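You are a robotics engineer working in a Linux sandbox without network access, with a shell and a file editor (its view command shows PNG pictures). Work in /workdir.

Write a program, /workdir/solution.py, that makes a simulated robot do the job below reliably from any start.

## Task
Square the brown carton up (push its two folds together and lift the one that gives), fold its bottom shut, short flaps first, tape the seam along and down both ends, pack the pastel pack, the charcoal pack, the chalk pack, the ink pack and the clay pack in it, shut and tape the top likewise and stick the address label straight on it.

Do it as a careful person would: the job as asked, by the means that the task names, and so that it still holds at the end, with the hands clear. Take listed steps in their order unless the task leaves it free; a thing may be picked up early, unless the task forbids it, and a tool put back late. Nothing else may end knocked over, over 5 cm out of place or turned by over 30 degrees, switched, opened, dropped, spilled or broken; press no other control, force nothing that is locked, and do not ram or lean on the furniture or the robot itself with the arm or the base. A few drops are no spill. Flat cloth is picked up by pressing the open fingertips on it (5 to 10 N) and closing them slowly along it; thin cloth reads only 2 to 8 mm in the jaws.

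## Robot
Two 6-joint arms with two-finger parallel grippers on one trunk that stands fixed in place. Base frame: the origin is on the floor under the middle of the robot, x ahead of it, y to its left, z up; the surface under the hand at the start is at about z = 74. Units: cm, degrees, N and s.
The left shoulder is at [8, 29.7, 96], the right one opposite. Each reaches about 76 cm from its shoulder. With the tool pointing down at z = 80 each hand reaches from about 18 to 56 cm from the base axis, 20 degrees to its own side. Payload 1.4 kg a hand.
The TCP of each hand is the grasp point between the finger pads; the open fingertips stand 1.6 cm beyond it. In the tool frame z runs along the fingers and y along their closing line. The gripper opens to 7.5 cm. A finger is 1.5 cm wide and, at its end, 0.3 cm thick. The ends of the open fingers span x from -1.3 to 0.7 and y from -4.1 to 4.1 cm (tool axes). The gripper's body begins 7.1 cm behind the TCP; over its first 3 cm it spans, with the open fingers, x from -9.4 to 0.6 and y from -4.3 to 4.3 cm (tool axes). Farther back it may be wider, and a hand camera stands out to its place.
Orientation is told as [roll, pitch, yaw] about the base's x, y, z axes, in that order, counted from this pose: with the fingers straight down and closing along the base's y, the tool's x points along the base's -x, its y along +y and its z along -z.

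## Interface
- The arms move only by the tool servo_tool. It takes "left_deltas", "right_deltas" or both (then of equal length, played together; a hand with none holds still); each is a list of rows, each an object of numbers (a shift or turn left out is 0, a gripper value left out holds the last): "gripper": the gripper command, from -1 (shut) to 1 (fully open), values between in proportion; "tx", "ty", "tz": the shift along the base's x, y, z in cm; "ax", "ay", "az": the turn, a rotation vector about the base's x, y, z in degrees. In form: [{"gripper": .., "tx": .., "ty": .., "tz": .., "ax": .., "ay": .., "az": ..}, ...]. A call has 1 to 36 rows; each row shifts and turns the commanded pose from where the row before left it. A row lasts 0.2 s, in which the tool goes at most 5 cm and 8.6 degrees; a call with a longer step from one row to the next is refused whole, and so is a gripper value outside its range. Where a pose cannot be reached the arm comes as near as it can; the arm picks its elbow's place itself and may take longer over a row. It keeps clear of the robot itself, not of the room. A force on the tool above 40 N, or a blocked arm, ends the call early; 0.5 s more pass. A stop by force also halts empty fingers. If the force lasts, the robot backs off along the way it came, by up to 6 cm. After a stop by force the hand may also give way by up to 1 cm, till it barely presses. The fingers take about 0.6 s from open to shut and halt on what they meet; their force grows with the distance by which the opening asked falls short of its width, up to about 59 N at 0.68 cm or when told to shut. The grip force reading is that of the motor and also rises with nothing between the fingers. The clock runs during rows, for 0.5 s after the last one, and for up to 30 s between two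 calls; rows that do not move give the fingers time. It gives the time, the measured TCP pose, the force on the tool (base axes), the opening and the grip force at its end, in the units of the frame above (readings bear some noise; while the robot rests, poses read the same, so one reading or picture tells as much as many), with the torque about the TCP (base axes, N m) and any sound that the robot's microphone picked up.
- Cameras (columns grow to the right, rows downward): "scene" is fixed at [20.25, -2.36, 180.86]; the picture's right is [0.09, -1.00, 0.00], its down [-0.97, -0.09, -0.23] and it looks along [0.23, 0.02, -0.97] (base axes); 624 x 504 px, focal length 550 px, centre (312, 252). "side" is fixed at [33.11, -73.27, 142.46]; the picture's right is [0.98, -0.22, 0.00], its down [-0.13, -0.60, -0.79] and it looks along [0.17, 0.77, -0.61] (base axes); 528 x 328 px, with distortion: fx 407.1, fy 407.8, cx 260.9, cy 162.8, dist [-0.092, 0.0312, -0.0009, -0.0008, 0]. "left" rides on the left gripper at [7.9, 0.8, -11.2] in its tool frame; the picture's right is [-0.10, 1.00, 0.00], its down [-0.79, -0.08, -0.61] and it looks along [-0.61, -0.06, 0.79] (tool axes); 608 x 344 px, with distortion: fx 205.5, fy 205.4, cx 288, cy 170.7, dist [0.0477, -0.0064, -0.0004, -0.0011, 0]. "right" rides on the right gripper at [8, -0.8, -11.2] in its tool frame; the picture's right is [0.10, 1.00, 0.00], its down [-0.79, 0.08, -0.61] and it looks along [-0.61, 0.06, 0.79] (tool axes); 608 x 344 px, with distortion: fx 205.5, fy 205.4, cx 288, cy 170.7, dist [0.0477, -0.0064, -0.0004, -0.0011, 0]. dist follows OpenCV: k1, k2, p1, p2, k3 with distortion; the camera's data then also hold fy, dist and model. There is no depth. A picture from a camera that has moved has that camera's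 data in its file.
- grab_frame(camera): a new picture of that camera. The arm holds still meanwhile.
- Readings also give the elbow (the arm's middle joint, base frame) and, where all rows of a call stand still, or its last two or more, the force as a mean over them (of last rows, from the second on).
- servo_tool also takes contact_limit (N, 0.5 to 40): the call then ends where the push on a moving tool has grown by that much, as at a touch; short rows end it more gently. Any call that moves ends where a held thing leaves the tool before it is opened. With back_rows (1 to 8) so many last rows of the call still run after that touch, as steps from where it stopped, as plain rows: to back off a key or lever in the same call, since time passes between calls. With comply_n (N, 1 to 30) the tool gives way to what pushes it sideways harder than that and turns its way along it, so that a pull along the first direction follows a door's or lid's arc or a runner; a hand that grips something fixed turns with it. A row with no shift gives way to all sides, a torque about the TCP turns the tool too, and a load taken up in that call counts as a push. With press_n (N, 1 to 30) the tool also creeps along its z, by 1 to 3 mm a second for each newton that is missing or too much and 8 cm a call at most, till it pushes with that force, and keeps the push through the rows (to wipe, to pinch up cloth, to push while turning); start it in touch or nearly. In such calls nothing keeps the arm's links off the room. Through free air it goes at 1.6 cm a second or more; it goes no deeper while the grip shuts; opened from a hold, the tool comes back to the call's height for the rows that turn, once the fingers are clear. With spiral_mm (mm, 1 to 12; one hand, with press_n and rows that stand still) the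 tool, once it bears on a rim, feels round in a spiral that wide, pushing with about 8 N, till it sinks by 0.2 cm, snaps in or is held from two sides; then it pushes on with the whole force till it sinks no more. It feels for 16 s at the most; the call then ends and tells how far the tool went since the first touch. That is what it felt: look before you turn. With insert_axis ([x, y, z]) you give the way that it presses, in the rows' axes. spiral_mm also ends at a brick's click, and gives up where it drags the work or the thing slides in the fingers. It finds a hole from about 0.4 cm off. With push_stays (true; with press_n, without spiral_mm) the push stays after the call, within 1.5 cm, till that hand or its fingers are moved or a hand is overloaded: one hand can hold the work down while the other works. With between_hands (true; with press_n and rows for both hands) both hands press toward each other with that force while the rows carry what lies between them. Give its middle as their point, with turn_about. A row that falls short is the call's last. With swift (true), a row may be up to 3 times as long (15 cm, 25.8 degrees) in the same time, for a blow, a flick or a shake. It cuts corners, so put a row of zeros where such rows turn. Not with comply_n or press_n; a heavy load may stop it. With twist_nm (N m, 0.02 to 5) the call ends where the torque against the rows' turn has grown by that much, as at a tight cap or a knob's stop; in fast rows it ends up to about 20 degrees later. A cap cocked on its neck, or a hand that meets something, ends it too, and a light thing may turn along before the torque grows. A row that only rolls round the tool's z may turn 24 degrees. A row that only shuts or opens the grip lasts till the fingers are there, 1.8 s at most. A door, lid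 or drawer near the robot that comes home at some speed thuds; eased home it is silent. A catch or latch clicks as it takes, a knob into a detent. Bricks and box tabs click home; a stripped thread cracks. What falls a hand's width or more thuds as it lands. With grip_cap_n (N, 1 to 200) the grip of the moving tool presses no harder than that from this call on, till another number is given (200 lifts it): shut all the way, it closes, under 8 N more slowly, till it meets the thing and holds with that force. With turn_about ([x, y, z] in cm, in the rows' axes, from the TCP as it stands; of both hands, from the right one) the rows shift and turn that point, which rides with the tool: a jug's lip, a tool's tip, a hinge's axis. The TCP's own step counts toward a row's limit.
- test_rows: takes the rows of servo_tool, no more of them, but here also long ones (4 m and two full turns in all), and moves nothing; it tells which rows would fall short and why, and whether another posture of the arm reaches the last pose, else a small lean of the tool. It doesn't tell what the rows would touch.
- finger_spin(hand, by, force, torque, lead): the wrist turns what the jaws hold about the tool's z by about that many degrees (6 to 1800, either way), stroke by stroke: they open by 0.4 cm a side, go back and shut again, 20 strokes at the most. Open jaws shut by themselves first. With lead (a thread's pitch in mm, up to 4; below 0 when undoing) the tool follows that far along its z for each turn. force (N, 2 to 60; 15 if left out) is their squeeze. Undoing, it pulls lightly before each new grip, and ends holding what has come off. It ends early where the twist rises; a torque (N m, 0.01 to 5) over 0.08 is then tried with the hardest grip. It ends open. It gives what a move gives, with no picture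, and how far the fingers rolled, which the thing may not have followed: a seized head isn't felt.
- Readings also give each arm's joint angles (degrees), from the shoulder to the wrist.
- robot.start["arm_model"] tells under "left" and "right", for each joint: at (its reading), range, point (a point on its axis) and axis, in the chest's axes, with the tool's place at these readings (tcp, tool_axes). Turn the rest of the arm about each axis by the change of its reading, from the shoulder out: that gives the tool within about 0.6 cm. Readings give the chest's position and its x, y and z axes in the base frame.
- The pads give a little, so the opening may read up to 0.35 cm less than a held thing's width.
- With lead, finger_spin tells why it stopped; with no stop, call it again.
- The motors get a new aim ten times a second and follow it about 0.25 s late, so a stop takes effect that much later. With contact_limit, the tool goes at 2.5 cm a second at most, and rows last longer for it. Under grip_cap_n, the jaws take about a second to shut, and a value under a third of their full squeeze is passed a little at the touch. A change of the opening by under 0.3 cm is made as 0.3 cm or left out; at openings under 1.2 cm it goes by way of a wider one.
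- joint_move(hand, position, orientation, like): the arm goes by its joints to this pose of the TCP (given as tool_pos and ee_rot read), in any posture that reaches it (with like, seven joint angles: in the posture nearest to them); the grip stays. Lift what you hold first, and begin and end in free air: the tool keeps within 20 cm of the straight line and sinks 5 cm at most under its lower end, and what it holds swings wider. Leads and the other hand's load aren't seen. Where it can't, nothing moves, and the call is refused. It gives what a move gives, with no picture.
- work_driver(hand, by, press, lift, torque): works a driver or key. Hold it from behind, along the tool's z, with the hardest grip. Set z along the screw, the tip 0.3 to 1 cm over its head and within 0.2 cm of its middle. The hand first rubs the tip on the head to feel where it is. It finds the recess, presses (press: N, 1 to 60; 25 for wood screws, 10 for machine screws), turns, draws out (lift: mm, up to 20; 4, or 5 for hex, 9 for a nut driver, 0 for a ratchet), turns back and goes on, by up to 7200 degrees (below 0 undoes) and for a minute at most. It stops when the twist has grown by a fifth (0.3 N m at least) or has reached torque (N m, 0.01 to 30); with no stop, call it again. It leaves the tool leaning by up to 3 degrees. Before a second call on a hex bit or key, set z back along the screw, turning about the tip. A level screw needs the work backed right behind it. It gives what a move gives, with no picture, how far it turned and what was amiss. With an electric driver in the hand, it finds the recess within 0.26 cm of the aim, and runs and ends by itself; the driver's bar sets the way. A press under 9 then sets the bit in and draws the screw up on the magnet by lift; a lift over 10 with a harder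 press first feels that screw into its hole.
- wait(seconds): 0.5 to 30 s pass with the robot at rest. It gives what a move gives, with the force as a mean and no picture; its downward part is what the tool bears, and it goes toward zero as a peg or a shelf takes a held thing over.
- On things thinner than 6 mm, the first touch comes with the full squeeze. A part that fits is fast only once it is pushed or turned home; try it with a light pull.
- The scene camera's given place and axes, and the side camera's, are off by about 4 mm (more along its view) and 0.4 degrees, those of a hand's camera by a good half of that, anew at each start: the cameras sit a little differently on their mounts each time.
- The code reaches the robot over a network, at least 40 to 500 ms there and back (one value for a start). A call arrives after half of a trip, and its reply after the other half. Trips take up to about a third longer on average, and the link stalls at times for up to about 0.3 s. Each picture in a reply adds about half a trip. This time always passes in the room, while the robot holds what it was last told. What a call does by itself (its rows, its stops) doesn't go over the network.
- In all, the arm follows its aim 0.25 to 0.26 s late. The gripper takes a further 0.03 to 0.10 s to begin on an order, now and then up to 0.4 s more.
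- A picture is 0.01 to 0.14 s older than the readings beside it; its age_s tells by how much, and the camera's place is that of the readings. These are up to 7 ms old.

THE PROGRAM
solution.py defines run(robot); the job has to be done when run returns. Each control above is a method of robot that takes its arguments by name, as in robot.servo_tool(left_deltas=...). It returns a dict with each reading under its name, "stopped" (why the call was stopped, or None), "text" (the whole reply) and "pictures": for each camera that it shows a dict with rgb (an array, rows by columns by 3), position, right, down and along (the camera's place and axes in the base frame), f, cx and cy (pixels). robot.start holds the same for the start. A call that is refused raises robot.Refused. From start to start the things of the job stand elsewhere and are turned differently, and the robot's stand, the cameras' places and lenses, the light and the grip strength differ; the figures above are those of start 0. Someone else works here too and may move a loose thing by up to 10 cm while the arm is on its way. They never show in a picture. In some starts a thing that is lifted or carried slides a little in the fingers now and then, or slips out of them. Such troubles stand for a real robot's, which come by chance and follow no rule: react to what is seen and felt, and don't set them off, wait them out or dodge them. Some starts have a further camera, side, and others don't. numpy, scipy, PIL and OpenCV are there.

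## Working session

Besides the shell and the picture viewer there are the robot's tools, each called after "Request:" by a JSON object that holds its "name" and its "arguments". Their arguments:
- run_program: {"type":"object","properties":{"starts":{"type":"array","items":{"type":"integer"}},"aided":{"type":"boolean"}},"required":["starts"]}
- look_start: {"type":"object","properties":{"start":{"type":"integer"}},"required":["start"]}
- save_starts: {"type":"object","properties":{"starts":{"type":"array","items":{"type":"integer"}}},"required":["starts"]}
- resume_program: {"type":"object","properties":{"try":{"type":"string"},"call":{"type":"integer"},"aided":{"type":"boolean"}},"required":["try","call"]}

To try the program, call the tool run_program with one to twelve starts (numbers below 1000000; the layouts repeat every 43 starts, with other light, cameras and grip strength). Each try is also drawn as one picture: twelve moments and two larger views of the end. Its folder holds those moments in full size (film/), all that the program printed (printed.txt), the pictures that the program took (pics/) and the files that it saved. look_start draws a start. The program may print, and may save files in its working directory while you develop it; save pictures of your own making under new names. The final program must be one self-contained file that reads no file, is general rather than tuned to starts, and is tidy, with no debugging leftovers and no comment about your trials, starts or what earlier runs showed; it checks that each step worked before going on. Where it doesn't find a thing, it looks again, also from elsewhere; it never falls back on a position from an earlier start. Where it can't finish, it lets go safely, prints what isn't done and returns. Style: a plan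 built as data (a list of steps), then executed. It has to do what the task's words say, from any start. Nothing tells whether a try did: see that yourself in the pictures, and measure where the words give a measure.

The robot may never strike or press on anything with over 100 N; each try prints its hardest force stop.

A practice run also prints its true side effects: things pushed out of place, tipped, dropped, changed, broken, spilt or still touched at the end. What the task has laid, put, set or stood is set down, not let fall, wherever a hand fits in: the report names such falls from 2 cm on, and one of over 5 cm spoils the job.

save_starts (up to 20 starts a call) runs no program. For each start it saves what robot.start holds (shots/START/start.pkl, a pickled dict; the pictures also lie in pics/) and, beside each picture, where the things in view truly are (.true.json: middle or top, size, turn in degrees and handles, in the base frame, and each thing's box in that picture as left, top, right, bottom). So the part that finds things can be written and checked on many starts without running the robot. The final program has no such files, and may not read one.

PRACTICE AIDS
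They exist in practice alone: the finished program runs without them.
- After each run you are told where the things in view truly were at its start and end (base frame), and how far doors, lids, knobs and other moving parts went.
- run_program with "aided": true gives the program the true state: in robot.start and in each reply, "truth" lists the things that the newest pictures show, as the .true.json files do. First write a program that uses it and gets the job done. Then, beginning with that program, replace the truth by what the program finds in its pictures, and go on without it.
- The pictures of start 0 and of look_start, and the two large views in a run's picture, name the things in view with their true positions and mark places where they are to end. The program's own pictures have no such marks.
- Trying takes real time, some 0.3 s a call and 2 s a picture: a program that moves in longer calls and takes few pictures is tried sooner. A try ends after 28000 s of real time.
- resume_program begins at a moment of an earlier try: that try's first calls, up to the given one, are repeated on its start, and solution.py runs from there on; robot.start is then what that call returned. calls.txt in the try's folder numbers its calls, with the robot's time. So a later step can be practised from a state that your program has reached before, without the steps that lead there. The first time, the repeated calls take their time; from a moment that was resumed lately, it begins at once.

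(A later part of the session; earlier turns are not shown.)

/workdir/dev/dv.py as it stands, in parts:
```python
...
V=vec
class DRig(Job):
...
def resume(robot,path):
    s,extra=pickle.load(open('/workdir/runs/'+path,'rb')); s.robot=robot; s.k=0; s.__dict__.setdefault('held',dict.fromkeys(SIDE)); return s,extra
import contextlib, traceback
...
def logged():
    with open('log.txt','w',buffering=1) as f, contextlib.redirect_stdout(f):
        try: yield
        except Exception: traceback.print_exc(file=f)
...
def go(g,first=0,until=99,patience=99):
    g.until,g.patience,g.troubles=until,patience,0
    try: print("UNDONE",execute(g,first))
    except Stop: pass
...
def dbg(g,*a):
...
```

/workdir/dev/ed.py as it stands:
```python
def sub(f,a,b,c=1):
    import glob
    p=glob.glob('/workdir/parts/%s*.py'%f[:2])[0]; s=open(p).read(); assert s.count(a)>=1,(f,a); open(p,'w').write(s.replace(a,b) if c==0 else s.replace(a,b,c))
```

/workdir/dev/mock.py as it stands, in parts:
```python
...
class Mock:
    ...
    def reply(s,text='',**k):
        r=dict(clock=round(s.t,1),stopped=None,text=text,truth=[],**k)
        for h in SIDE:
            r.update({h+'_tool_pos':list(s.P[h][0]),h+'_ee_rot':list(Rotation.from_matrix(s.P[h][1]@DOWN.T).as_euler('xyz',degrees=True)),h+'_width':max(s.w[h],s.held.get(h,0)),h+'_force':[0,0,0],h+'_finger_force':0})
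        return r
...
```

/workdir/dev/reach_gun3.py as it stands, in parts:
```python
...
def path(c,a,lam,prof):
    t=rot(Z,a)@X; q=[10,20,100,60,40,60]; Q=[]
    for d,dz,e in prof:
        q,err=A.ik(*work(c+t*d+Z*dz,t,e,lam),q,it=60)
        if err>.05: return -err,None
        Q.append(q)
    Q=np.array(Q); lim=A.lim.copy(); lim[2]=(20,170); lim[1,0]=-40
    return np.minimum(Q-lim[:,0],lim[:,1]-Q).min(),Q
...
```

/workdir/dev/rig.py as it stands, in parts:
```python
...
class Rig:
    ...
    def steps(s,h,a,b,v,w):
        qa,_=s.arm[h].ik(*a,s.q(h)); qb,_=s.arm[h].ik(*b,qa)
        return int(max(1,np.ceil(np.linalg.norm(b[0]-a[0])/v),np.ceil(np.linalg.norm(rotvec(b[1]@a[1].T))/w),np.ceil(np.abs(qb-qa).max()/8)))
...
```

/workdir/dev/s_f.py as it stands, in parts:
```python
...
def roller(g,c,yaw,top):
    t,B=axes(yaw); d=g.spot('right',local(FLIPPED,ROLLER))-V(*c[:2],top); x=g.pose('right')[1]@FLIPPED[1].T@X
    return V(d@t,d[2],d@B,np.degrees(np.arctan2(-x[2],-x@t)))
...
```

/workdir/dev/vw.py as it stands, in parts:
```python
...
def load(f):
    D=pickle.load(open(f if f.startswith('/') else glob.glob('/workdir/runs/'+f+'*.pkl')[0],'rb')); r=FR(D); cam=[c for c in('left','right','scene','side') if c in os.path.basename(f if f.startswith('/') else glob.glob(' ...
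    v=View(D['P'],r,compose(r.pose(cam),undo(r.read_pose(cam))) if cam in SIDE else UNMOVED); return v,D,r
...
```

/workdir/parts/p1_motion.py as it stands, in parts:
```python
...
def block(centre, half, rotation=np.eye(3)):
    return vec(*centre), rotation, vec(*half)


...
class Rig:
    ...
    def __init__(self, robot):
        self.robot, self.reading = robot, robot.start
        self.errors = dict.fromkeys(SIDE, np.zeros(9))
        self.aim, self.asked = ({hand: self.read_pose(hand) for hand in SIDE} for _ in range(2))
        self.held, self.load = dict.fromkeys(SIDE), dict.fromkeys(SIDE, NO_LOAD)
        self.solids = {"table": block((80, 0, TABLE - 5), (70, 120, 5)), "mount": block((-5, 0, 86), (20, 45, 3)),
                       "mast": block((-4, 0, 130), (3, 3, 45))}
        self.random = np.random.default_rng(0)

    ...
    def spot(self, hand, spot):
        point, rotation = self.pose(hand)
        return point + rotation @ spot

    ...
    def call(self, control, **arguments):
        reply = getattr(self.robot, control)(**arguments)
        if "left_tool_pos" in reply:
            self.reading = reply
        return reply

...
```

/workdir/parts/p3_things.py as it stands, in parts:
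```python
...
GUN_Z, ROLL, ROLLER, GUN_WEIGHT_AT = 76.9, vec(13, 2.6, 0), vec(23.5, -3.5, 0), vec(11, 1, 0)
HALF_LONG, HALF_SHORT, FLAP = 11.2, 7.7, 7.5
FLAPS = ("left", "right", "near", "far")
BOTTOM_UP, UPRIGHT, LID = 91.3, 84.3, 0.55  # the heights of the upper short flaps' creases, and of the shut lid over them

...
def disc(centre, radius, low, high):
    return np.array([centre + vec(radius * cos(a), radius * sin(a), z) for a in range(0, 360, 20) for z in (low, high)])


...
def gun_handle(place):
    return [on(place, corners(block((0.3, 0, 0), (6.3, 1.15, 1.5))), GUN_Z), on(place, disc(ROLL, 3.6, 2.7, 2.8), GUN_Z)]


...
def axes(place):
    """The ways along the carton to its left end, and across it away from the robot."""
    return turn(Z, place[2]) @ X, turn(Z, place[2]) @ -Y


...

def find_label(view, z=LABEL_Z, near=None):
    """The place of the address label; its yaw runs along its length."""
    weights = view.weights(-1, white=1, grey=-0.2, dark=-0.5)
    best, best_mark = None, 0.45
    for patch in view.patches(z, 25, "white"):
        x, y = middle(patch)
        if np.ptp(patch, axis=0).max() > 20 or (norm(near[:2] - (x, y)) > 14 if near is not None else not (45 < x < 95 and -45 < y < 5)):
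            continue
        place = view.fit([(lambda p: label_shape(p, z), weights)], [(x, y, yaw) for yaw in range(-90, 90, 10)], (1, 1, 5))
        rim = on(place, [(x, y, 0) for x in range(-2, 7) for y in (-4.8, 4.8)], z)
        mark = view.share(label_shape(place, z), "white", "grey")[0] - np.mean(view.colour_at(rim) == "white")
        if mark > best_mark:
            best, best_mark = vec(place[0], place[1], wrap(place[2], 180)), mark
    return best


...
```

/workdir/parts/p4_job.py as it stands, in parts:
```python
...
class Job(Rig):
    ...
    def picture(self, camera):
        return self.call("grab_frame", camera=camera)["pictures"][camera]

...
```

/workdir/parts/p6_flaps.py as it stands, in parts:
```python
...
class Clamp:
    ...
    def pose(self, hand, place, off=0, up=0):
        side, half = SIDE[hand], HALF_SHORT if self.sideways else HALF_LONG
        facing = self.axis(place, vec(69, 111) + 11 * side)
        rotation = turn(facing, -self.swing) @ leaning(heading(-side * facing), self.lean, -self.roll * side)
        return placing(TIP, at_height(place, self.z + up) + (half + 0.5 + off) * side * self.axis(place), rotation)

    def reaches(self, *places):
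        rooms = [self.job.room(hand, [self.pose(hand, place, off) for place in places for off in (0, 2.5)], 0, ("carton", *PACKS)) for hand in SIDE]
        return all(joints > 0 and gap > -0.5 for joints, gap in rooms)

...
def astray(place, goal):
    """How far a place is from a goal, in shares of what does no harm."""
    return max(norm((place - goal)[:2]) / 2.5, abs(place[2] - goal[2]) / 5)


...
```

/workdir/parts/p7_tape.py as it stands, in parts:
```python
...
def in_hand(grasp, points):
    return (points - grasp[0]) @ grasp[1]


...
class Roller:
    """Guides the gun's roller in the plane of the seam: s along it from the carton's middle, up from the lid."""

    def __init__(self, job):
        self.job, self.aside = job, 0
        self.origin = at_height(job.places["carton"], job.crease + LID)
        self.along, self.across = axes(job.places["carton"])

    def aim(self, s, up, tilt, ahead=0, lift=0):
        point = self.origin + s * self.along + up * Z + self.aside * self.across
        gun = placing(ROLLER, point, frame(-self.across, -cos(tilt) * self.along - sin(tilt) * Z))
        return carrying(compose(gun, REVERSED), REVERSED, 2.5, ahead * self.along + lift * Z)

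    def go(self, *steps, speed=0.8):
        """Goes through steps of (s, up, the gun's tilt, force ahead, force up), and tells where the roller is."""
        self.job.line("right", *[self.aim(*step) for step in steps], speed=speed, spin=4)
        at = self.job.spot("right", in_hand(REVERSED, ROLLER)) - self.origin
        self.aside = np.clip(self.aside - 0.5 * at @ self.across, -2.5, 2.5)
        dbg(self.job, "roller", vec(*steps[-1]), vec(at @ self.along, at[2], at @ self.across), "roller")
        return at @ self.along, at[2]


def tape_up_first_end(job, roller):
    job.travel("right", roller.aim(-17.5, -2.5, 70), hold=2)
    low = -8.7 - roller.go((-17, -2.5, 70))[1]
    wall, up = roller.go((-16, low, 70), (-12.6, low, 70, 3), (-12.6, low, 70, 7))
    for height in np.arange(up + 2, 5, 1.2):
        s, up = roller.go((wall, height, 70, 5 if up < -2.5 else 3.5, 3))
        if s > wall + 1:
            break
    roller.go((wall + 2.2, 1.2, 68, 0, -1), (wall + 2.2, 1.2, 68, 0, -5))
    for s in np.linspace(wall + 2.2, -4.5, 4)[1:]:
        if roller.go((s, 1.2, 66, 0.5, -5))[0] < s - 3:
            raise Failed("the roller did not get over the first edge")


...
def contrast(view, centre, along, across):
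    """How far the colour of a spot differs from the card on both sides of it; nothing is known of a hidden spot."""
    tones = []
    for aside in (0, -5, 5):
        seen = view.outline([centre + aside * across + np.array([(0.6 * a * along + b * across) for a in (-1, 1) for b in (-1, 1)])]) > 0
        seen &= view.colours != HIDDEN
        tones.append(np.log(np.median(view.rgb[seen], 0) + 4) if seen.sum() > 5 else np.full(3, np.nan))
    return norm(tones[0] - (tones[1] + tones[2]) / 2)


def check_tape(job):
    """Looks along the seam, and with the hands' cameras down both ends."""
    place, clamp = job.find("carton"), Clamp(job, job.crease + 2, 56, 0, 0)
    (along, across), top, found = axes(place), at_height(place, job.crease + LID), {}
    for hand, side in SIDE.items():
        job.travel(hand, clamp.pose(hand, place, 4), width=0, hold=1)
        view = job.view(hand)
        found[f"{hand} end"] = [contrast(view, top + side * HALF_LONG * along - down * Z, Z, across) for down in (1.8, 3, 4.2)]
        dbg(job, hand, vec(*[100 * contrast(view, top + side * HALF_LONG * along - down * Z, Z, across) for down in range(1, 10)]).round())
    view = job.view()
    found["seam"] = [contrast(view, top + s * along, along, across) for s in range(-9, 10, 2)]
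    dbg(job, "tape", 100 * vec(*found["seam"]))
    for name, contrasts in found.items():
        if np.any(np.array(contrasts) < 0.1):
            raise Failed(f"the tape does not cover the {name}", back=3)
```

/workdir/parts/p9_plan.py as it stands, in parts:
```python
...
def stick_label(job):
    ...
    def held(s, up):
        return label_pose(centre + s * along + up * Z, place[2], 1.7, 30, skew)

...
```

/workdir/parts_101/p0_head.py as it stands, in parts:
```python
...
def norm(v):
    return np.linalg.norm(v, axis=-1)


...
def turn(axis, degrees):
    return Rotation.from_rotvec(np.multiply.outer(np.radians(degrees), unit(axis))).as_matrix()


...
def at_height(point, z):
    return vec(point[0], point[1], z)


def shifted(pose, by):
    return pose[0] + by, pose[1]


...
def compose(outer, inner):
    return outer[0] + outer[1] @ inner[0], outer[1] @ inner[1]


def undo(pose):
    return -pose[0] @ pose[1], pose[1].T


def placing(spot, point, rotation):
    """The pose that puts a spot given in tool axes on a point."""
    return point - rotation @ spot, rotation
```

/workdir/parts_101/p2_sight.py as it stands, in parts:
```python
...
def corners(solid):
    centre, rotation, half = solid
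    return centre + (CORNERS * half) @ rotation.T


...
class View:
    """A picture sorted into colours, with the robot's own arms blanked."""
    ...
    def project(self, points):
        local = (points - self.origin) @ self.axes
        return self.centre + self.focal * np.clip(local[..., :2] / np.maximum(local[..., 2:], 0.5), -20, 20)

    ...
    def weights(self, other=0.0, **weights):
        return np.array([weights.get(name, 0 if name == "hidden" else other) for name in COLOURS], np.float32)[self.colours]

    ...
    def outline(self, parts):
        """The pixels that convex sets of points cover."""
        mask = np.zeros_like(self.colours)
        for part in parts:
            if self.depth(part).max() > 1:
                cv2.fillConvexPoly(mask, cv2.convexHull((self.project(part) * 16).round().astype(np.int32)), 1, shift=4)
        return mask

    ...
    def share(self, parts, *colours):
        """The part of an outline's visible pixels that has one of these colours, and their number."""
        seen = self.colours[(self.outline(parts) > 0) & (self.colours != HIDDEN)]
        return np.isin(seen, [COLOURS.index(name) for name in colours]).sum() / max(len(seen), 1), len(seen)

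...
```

View /workdir/v/m.png

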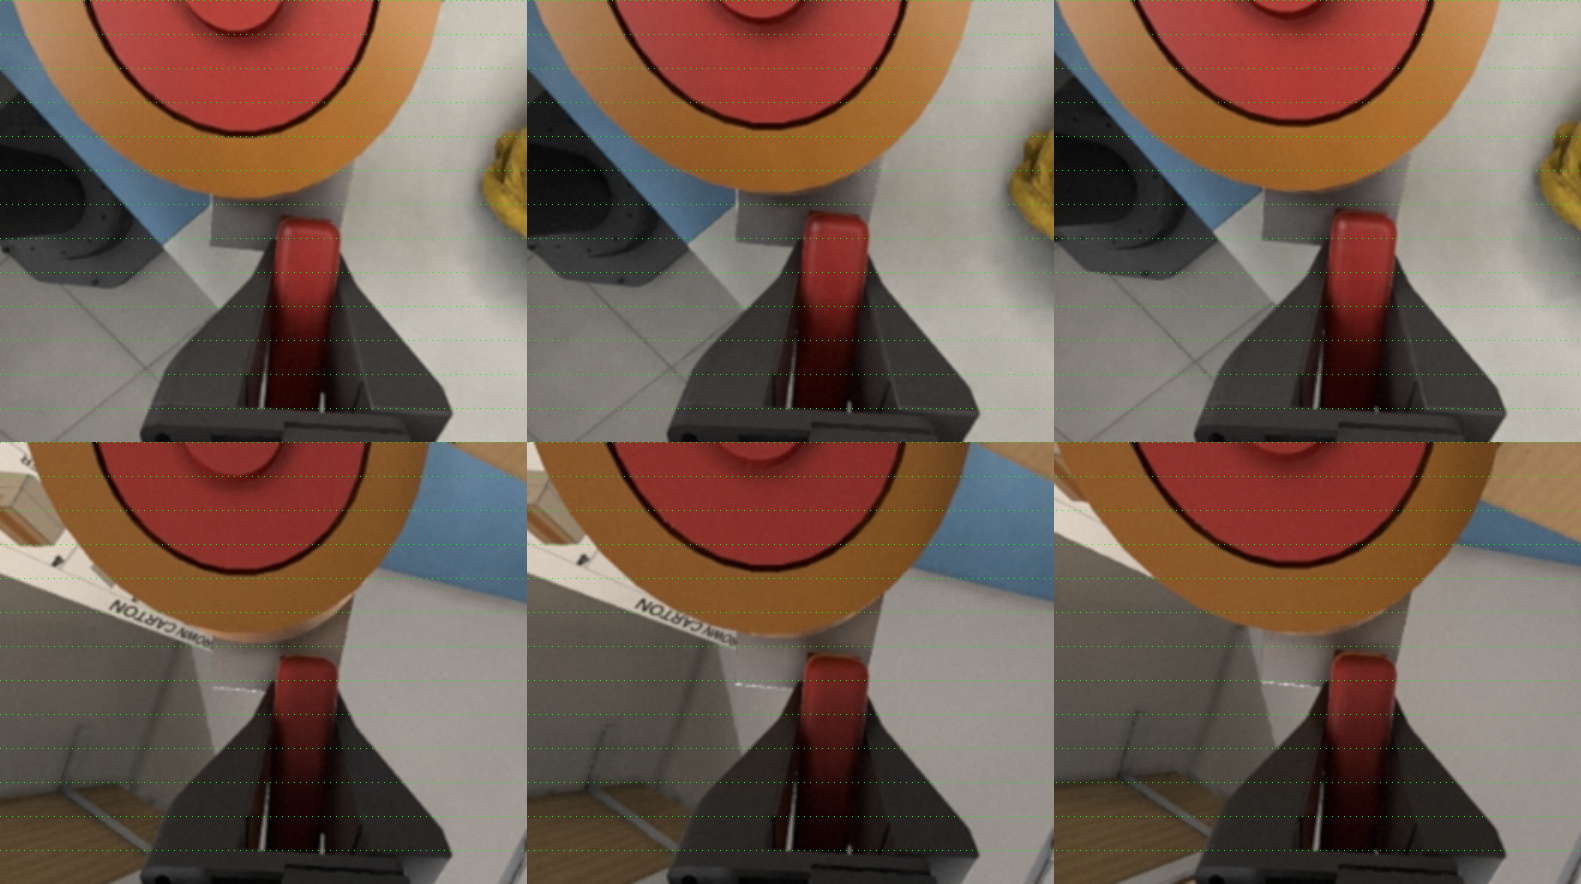

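```bash
cd /workdir/dev; cat vw.py; cat > gunfit.py <<'E'
from vw import *
import time
def swayed(gun, values):
    return compose(shifted(gun, values[2] * gun[1][:, 1]), placing(REVERSED[0] * X, REVERSED[0] * X + values[0] * Z, turn(Y, values[1])))
def fit(view, gun):
    def shape(parts):
        return lambda values: [swayed(gun, values)[0] + part @ swayed(gun, values)[1].T for part in parts]
    roll=shape([disc(ROLL,5.3,-2.4,2.4)]); handle=shape([corners(block((0.3,0,0),(6.3,1.15,1.5)))])
    layers=[(roll,view.weights(-1,orange=1,yellow=1,red=0.5,brown=-0.3,white=0)),(handle,view.weights(-1,red=1,dark=-0.2,grey=-0.2,orange=-0.2))]
    v=view.fit(layers,[(0,p,0) for p in(-6,0,6)],(0.5,3,0.7),lambda v:3*np.sum((v/(0.6,5,0.8))**2))
    return v,view.share(roll(v),'orange','yellow','red'),view.share(handle(v),'red'),roll(v)+handle(v)
if __name__=='__main__':
  ims=[]
  for f in sorted(glob.glob(sys.argv[1])):
    D=pickle.load(open(f,'rb')); g=Rig.__new__(Rig); g.reading=D['r']; g.errors=D['errors']
    view=View(D['P']); gun=compose(g.pose('right'),undo(REVERSED)); t=time.time(); v,a,b,parts=fit(view,gun); t=time.time()-t
    T={t['name']:t for t in D['truth']}; G=T.get('red tape gun'); S=swayed(gun,v)
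    est=(S[0]+S[1]@ROLLER-gun[0]-gun[1]@ROLLER)@gun[1][:,2]
    if G: H=(V(*G['handles'][0])-gun[0])@gun[1][:,2]; C=(V(*G['centre'])-gun[0])@gun[1][:,2]; tr=H+2.5*(C-H)
    print(f[-30:-10],v.round(1),'est %.1f true %.1f (H %.1f C %.1f)'%(est,tr,H,C),np.round(a,2),np.round(b,2),'%.2fs'%t)
    im=view.rgb.copy()[:,:,::-1].copy(); im=cv2.resize(im,None,fx=2,fy=2)
    for p in parts: cv2.polylines(im,[cv2.convexHull((view.project(p)*2+.5).round().astype(np.int32))],True,(0,255,0),1)
    c=(view.project(gun[0]+gun[1]@V(8,0,0))*2).astype(int); im=cv2.copyMakeBorder(im,150,150,150,150,0); ims.append(im[c[1]+20:c[1]+280,c[0]+20:c[0]+280])
  ims=ims[::max(1,len(ims)//12)][:12]; ims+= [ims[0]*0]*(12-len(ims)); cv2.imwrite('../v/m.png',np.vstack([np.hstack(ims[i:i+6]) for i in(0,6)]))
E
export OMP_NUM_THREADS=1; python3 gunfit.py '../runs/117_start10/p*_r_scene.pkl'
```

```text
"""views of saved pictures"""
from dv import *
import dv
class FR(Rig):
    def __init__(s,D): s.reading=D['r']; s.errors=D['errors']; s.load=dict.fromkeys(SIDE,NO_LOAD)
def load(f):
    D=pickle.load(open(f if f.startswith('/') else glob.glob('/workdir/runs/'+f+'*.pkl')[0],'rb')); r=FR(D); cam=[c for c in('left','right','scene','side') if c in os.path.basename(f if f.startswith('/') else glob.glob('/workdir/runs/'+f+'*.pkl')[0]).split('_')[-1]][0]
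    v=View(D['P'],r,compose(r.pose(cam),undo(r.read_pose(cam))) if cam in SIDE else UNMOVED); return v,D,r
def tc(D):
    T={t['name']:t for t in D['truth']}; g=type('G',(),{'truth':T}); c,yaw,sh,fl=true_carton(g,T); return V(*c[:2],yaw,sh) if c is not None else None
s/117_start10/p008_r [-0.3 -0.6 -0.9] est -0.1 true 0.2 (H -0.3 C -0.1) [   0.61 2215.  ] [  0.95 529.  ] 0.07s
s/117_start10/p009_r [-0.1 -2.  -0.4] est 0.6 true 0.7 (H -0.1 C 0.2) [   0.65 2069.  ] [  0.88 618.  ] 0.07s
s/117_start10/p010_r [-0.1 -1.6 -0.7] est 0.4 true 0.7 (H -0.2 C 0.2) [   0.66 2100.  ] [  0.88 633.  ] 0.07s
s/117_start10/p011_r [-0.1 -1.  -0.8] est 0.2 true 0.5 (H -0.2 C 0.1) [   0.69 2155.  ] [  0.88 655.  ] 0.07s
s/117_start10/p012_r [-0.2 -1.7 -0.8] est 0.3 true 0.3 (H -0.2 C -0.0) [   0.73 2225.  ] [  0.9 717. ] 0.07s
s/117_start10/p013_r [-0.1 -1.9 -0.9] est 0.5 true 0.6 (H -0.2 C 0.1) [   0.72 2335.  ] [  0.88 768.  ] 0.07s
s/117_start10/p014_r [-0.1 -2.  -1. ] est 0.5 true 0.6 (H -0.2 C 0.1) [   0.74 2402.  ] [  0.86 823.  ] 0.07s
s/117_start10/p015_r [-0.2 -1.6 -1.3] est 0.4 true -0.3 (H -0.3 C -0.3) [   0.74 2601.  ] [  0.87 889.  ] 0.07s
s/117_start10/p016_r [-0.  -2.5 -1.2] est 0.8 true 0.3 (H -0.2 C -0.0) [   0.73 2598.  ] [  0.92 788.  ] 0.08s
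s/117_start10/p017_r [-0.2 -1.6 -0.9] est 0.3 true 0.2 (H -0.4 C -0.1) [   0.74 2599.  ] [  0.85 966.  ] 0.07s
s/117_start10/p018_r [-0.1 -1.3 -0.8] est 0.3 true 0.3 (H -0.2 C -0.0) [   0.72 2597.  ] [   0.78 1142.  ] 0.07s
s/117_start10/p019_r [-0.1 -1.8 -0.9] est 0.5 true 0.3 (H -0.2 C -0.0) [   0.73 2556.  ] [   0.74 1218.  ] 0.07s
s/117_start10/p020_r [-0.2 -1.6 -0.8] est 0.3 true 0.2 (H -0.3 C -0.1) [   0.72 2561.  ] [   0.73 1286.  ] 0.06s
s/117_start10/p021_r [-0.2 -2.3 -0.7] est 0.6 true 0.3 (H -0.2 C -0.0) [   0.75 2559.  ] [   0.66 1542.  ] 0.07s
s/117_start10/p022_r [-0.2 -3.  -0.7] est 0.8 true 0.3 (H -0.2 C -0.0) [   0.86 2590.  ] [   0.69 1886.  ] 0.07s
s/117_start10/p023_r [-0.3 -3.6 -0.7] est 0.9 true 0.4 (H -0.3 C -0.0) [   0.86 2624.  ] [   0.68 2160.  ] 0.07s
s/117_start10/p024_r [-0.4 -3.2 -0.7] est 0.6 true 0.1 (H -0.2 C -0.1) [   0.84 2599.  ] [   0.68 2264.  ] 0.06s
s/117_start10/p025_r [-0.4 -2.7 -0.9] est 0.5 true 0.2 (H -0.2 C -0.1) [   0.85 2607.  ] [   0.68 2274.  ] 0.07s
s/117_start10/p026_r [-0.4 -2.4 -0.8] est 0.3 true 0.2 (H -0.2 C -0.0) [   0.86 2628.  ] [   0.67 2297.  ] 0.07s
s/117_start10/p027_r [-0.4 -2.5 -0.3] est 0.4 true 0.1 (H -0.2 C -0.1) [   0.84 2657.  ] [   0.67 2337.  ] 0.07s
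s/117_start10/p028_r [-0.4 -3.1 -0.7] est 0.6 true 0.2 (H -0.3 C -0.1) [   0.84 2625.  ] [   0.67 2314.  ] 0.07s
s/117_start10/p029_r [-0.4 -2.7 -1. ] est 0.5 true 0.3 (H -0.2 C -0.0) [   0.84 2617.  ] [   0.67 2333.  ] 0.07s
s/117_start10/p030_r [-0.3 -3.2 -0.7] est 0.7 true 0.1 (H -0.2 C -0.1) [   0.75 2510.  ] [   0.66 2182.  ] 0.06s
s/117_start10/p031_r [-0.5 -1.9 -1.5] est 0.1 true -0.2 (H -0.2 C -0.2) [   0.81 2497.  ] [   0.66 2180.  ] 0.07s
s/117_start10/p032_r [-0.4 -2.2 -1.6] est 0.3 true -0.2 (H -0.3 C -0.2) [   0.88 2483.  ] [   0.67 2185.  ] 0.07s
s/117_start10/p033_r [-0.6 -1.9 -1.9] est 0.0 true -0.5 (H -0.3 C -0.4) [   0.9 2483. ] [   0.68 2191.  ] 0.07s
s/117_start10/p034_r [-0.5 -1.6 -1.9] est 0.0 true -0.4 (H -0.3 C -0.4) [   0.9 2466. ] [   0.68 2136.  ] 0.07s
s/117_start10/p035_r [-0.6 -1.5 -1.6] est -0.1 true -0.5 (H -0.4 C -0.4) [   0.89 2374.  ] [   0.69 2067.  ] 0.07s
s/117_start10/p036_r [-0.6 -0.9 -1.5] est -0.3 true -0.6 (H -0.3 C -0.4) [   0.89 2291.  ] [   0.68 1991.  ] 0.07s
s/117_start10/p037_r [-0.6 -1.7 -1.4] est 0.0 true -0.3 (H -0.3 C -0.3) [   0.81 2264.  ] [   0.69 1865.  ] 0.07s
s/117_start10/p038_r [-0.3 -3.1 -0.9] est 0.7 true 0.4 (H -0.2 C 0.0) [   0.76 2232.  ] [   0.67 1749.  ] 0.07s
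s/117_start10/p039_r [-0.4 -2.4 -1.4] est 0.4 true 0.1 (H -0.2 C -0.1) [   0.77 2906.  ] [   0.68 2503.  ] 0.07s
```

View /workdir/v/m.png

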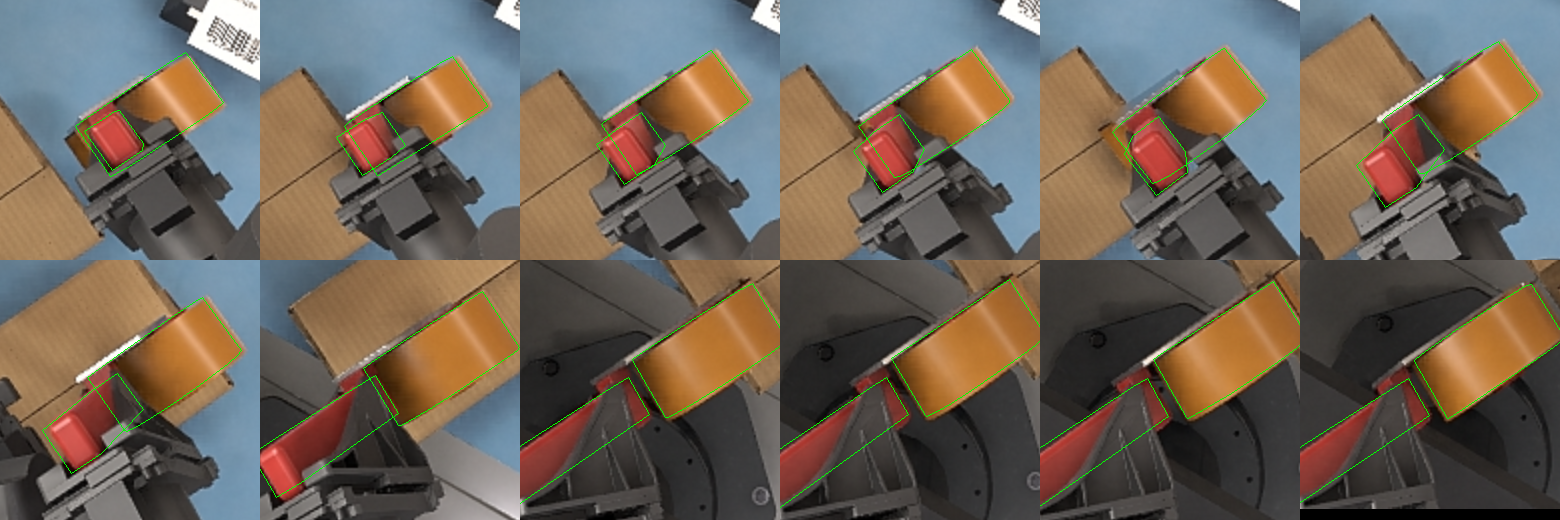

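```bash
cd /workdir/dev; export OMP_NUM_THREADS=1; cat > tapechk.py <<'E'
from vw import *
def diff(view, centre, along, across):
    tones = []
    for aside in (0, -5, 5):
        seen = view.outline([centre + aside * across + np.array([(0.6 * a * along + b * across) for a in (-1, 1) for b in (-1, 1)])]) > 0
        seen &= view.colours != HIDDEN
        tones.append(np.log(np.median(view.rgb[seen], 0) + 4) if seen.sum() > 5 else np.full(3, np.nan))
    d=tones[0] - (tones[1] + tones[2]) / 2
    return d[0]-d[2], d.mean()
for f in sorted(glob.glob('/workdir/runs/1*/p*_s14_*.pkl')+glob.glob('/workdir/runs/1*/p*_s28_*.pkl')):
    v,D,r=load(f); p=D['places']['carton']; A,B=axes(p); top=at_height(p,91.85 if 's14' in f else 84.45)
    cam=f.split('_')[-1][:-4]
    d=np.array([diff(v,top+s*A,A,B) for s in range(-9,10,2)] if cam=='scene' else [diff(v,top+SIDE[cam]*HALF_LONG*A-k*Z,Z,B) for k in np.arange(1,10,1)])
    print(f[14:],(100*d.T).round().tolist())
for f in ('116_start10/p024','107_start10/p001'):
    v,D,r=load(f); print([(t['name'][13:],t['centre'][2],t.get('now'),t.get('foot_top_z')) for t in D['truth'] if 'carton' in t['name']])
E
python3 tapechk.py; grep -n "heard" /workdir/runs/116_start10/calls.txt | head -3
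```

```text
107_start10/p006_s14_scene.pkl [[70.0, 70.0, 69.0, 69.0, 69.0, 69.0, 70.0, 69.0, 69.0, 70.0], [-26.0, -24.0, -27.0, -27.0, -25.0, -25.0, -27.0, -26.0, -26.0, -26.0]]
107_start10/p007_s14_left.pkl [[62.0, 61.0, 61.0, 60.0, 60.0, 64.0, 7.0, 4.0, 2.0], [-10.0, -14.0, -15.0, -17.0, -19.0, -22.0, -1.0, 0.0, 1.0]]
107_start10/p008_s14_right.pkl [[43.0, 41.0, 40.0, 39.0, 1.0, -0.0, 1.0, 1.0, 0.0], [-6.0, -12.0, -13.0, -14.0, -7.0, -6.0, -5.0, -2.0, 2.0]]
107_start10/p009_s14_scene.pkl [[71.0, 70.0, 69.0, 70.0, 70.0, 70.0, 70.0, 68.0, 71.0, 70.0], [-27.0, -27.0, -27.0, -27.0, -26.0, -27.0, -27.0, -26.0, -27.0, -26.0]]
116_start10/p024_s28_scene.pkl [[68.0, 69.0, 69.0, 69.0, 67.0, 66.0, 67.0, 68.0, 67.0, 67.0], [-27.0, -27.0, -28.0, -27.0, -26.0, -27.0, -26.0, -26.0, -26.0, -25.0]]
116_start10/p025_s28_left.pkl [[-0.0, -0.0, -1.0, 1.0, 5.0, 57.0, 55.0, 50.0, 49.0], [6.0, 8.0, 7.0, 6.0, 3.0, -20.0, -20.0, -19.0, -18.0]]
116_start10/p026_s28_right.pkl [[5.0, 5.0, 3.0, 4.0, 3.0, 4.0, 25.0, 42.0, 43.0], [-9.0, -12.0, -13.0, -16.0, -18.0, -18.0, -22.0, -23.0, -22.0]]
116_start10/p027_s28_scene.pkl [[70.0, 68.0, 66.0, 67.0, 66.0, 68.0, 69.0, 70.0, 68.0, 67.0], [-28.0, -26.0, -25.0, -24.0, -24.0, -26.0, -26.0, -26.0, -26.0, -26.0]]
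[('', 79.2, None, [74.2, 84.3]), ('right wall', 79.2, 87.5, None), ('left wall', 79.2, 87.5, None), ('left top flap', 83.3, 99.5, None), ('right top flap', 83.3, 98.8, None), ('front top flap', 84.3, 90.5, None), ('back top flap', 84.3, 90.5, None), ('back wall', 79.2, 92.5, None), ('t', 87.3, None, [74.0, 100.5])]Traceback (most recent call last):
  File "/workdir/dev/tapechk.py", line 16, in <module>
    v,D,r=load(f); print([(t['name'][13:],t['centre'][2],t.get('now'),t.get('foot_top_z')) for t in D['truth'] if 'carton' in t['name']])
                                          ~^^^^^^^^^^
KeyError: 'centre'
```

```bash
cd /workdir/dev; cp -r ../parts ../parts_117; cat > /tmp/e.py <<'E'
from ed import sub
sub('p3','BOTTOM_UP, UPRIGHT, LID = 91.3, 84.3, 0.55','BOTTOM_UP, UPRIGHT, LID = 91.3, 83.9, 0.55')
sub('p3','''def find_label(view''','''def find_sway(view, gun):
    """How far sideways the roller of the carried gun lies from where it would with the gun at this pose."""
    def swayed(points, values):
        return gun[0] + ((points - 5 * X) @ turn(Y, values[1]).T + (5, values[2], values[0])) @ gun[1].T

    def shape(points):
        return lambda values: [swayed(points, values)]

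    roll = shape(disc(ROLL, 5.3, -2.4, 2.4))
    layers = [(roll, view.weights(-1, orange=1, yellow=1, red=0.5, brown=-0.3, white=0)),
              (shape(corners(HANDLE)), view.weights(-1, red=1, dark=-0.05, grey=-0.1, orange=-0.2))]
    values = view.fit(layers, [(0, pitch, 0) for pitch in (-7, 0, 7)], (0.5, 3, 0.7), lambda values: 3 * np.sum((values / (0.5, 5, 0.8)) ** 2))
    share, count = view.share(roll(values), "orange", "yellow", "red")
    dbg(view, "sway", values, share)
    return (swayed(ROLLER, values) - swayed(ROLLER, 0 * values)) @ gun[1][:, 2] if share > 0.4 and count > 300 else None


def find_label(view''')
sub('p3','corners(block((0.3, 0, 0), (6.3, 1.15, 1.5)))','corners(HANDLE)')
sub('p3','HALF_LONG, HALF_SHORT, FLAP =','HANDLE = block((0.3, 0, 0), (6.3, 1.15, 1.5))\nHALF_LONG, HALF_SHORT, FLAP =')
sub('p1','''        if "left_tool_pos" in reply:
''','''        self.sounds += "".join(line for line in reply["text"].splitlines() if "heard" in line)
        if "left_tool_pos" in reply:
''')
sub('p1','self.robot, self.reading = robot, robot.start','self.robot, self.reading, self.sounds = robot, robot.start, ""')
sub('p7','''    """Guides the gun's roller in the plane of the seam: s along it from the carton's middle, up from the lid."""

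    def __init__(self, job):
        self.job, self.aside = job, 0
''','''    """Guides the gun's roller in the plane of the seam: s along it from the carton's middle, up from the lid.

    The gun swivels between the fingers, so the scene camera tells how far it sways out of that plane.
    """

    def __init__(self, job):
        self.job, self.aside, self.sways = job, 0, []
''')
sub('p7','''        at = self.job.spot("right", in_hand(REVERSED, ROLLER)) - self.origin
        self.aside = np.clip(self.aside - 0.5 * at @ self.across, -2.5, 2.5)
        dbg(self.job, "roller", vec(*steps[-1]), vec(at @ self.along, at[2], at @ self.across), "roller")
''','''        at = self.job.spot("right", in_hand(REVERSED, ROLLER)) - self.origin
        sway = find_sway(View(self.job.picture("scene")), compose(self.job.pose("right"), undo(REVERSED)))
        self.sways += [] if sway is None else [sway]
        dbg(self.job, "roller", vec(*steps[-1]), vec(at @ self.along, at[2], at @ self.across - (sway or 0)), self.aside, sway, "roller")
        self.aside = np.clip(np.median(self.sways[-3:] or 0) + 0.6 * (self.aside - at @ self.across), -4, 4)
''')
sub('p7','''    low = -8.7 - roller.go((-17, -2.5, 70))[1]
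    wall, up = roller.go((-16, low, 70), (-12.6, low, 70, 3), (-12.6, low, 70, 7))
    for height in np.arange(up + 2, 5, 1.2):
        s, up = roller.go((wall, height, 70, 5 if up < -2.5 else 3.5, 3))
        if s > wall + 1:
            break
''','''    low = -9.2 - roller.go((-17, -2.5, 70))[1]
    job.sounds = ""
    for _ in range(3):
        roller.go((-16.5, -2.5, 70), (-16, low, 70))
        wall, up = roller.go((-12.6, low, 70, 3), (-12.6, low, 70, 7))
        for height in np.arange(up + 2, 5, 1.2):
            s, up = roller.go((wall, height, 70, 6 if up < -2.5 else 3.5, 3))
            if s > wall + 1 or up > -2 and "rip" not in job.sounds:
                break
        if "rip" in job.sounds:
            break
''')
sub('p7','''    """How far the colour of a spot differs from the card on both sides of it; nothing is known of a hidden spot."""''','''    """How much more orange or glossy a spot is than the card on both sides of it; nothing is known of a hidden spot."""''')
sub('p7','''    return norm(tones[0] - (tones[1] + tones[2]) / 2)
''','''    red, green, blue = tones[0] - (tones[1] + tones[2]) / 2
    return np.maximum(red - blue, (red + green + blue) / 3)
''')
sub('p7','np.array(contrasts) < 0.1)','np.array(contrasts) < 0.17)')
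sub('p7','for down in (1.8, 3, 4.2)]','for down in (1.5, 2.6, 3.7)]')
sub('p9','centre + s * along + up * Z, place[2], 1.7, 30, skew)','centre + s * along + (up + 0.3) * Z, place[2], 1.7, 30, skew)')
E
python3 /tmp/e.py 2>&1 || PYTHONPATH=.:$PYTHONPATH python3 /tmp/e.py; cat ed.py; grep -n "sounds" ../parts/*.py | cut -c1-120
```

```text
Traceback (most recent call last):
  File "/tmp/e.py", line 1, in <module>
    from ed import sub
ModuleNotFoundError: No module named 'ed'
def sub(f,a,b,c=1):
    import glob
    p=glob.glob('/workdir/parts/%s*.py'%f[:2])[0]; s=open(p).read(); assert s.count(a)>=1,(f,a); open(p,'w').write(s.replace(a,b) if c==0 else s.replace(a,b,c))
../parts/p1_motion.py:123:        self.robot, self.reading, self.sounds = robot, robot.start, ""
../parts/p1_motion.py:157:        self.sounds += "".join(line for line in reply["text"].splitlines() if "heard" in line)
../parts/p7_tape.py:158:    job.sounds = ""
../parts/p7_tape.py:164:            if s > wall + 1 or up > -2 and "rip" not in job.sounds:
../parts/p7_tape.py:166:        if "rip" in job.sounds:
```

```bash
cd /workdir/dev; cat > e.py <<'E'
from ed import sub
sub('p3','    dbg(view, "sway", values, share)\n','')
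sub('p7','''    for _ in range(3):
        roller.go((-16.5, -2.5, 70), (-16, low, 70))''','''    for tries_left in (2, 1, 0):
        roller.go((-16.5, -2.5, 70), (-16, low, 70))''')
sub('p7','if s > wall + 1 or up > -2 and "rip" not in job.sounds:','if s > wall + 1 or tries_left and up > -2 and "rip" not in job.sounds:')
sub('p7','''        if "rip" in job.sounds:
            break''','''        if s > wall + 1:
            break''')
sub('p6','''            place, aim = job.places["carton"][:3], ahead
''','''            before, place, aim = place, job.places["carton"][:3], ahead
''')
sub('p6','if astray(place, to) < 0.5 or not clamp.reaches(ahead):','if not 0.5 < astray(place, to) < astray(before, to) - 0.1 or clamp.lean > 45 or not clamp.reaches(ahead):')
E
python3 e.py; sed -i "s/s.__dict__.setdefault('held',dict.fromkeys(SIDE));/s.__dict__.setdefault('sounds','');/" dv.py
cat > build.py <<'E'
import glob,re,sys,ast
src=''.join(open(f).read() for f in sorted(glob.glob('/workdir/parts/p*.py')))
src=''.join(l for l in src.splitlines(True) if not l.lstrip().startswith('dbg('))
assert 'dbg' not in src; ast.parse(src)
out=sys.argv[1] if len(sys.argv)>1 else '/workdir/solution.py'
open(out,'w').write(src); print(out,len(src.splitlines()),'lines')
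E
python3 build.py /workdir/v/built.py; python3 -m pyflakes /workdir/v/built.py; cd ..; cat > solution.py <<'E'
import sys; sys.path.insert(0,'/workdir/dev'); from dv import *
def run(robot):
  with logged():
    g=DRig(robot); go(g,0,patience=2)
E
```

```text
/workdir/v/built.py 2009 lines
python3.13: No module named pyflakes
```

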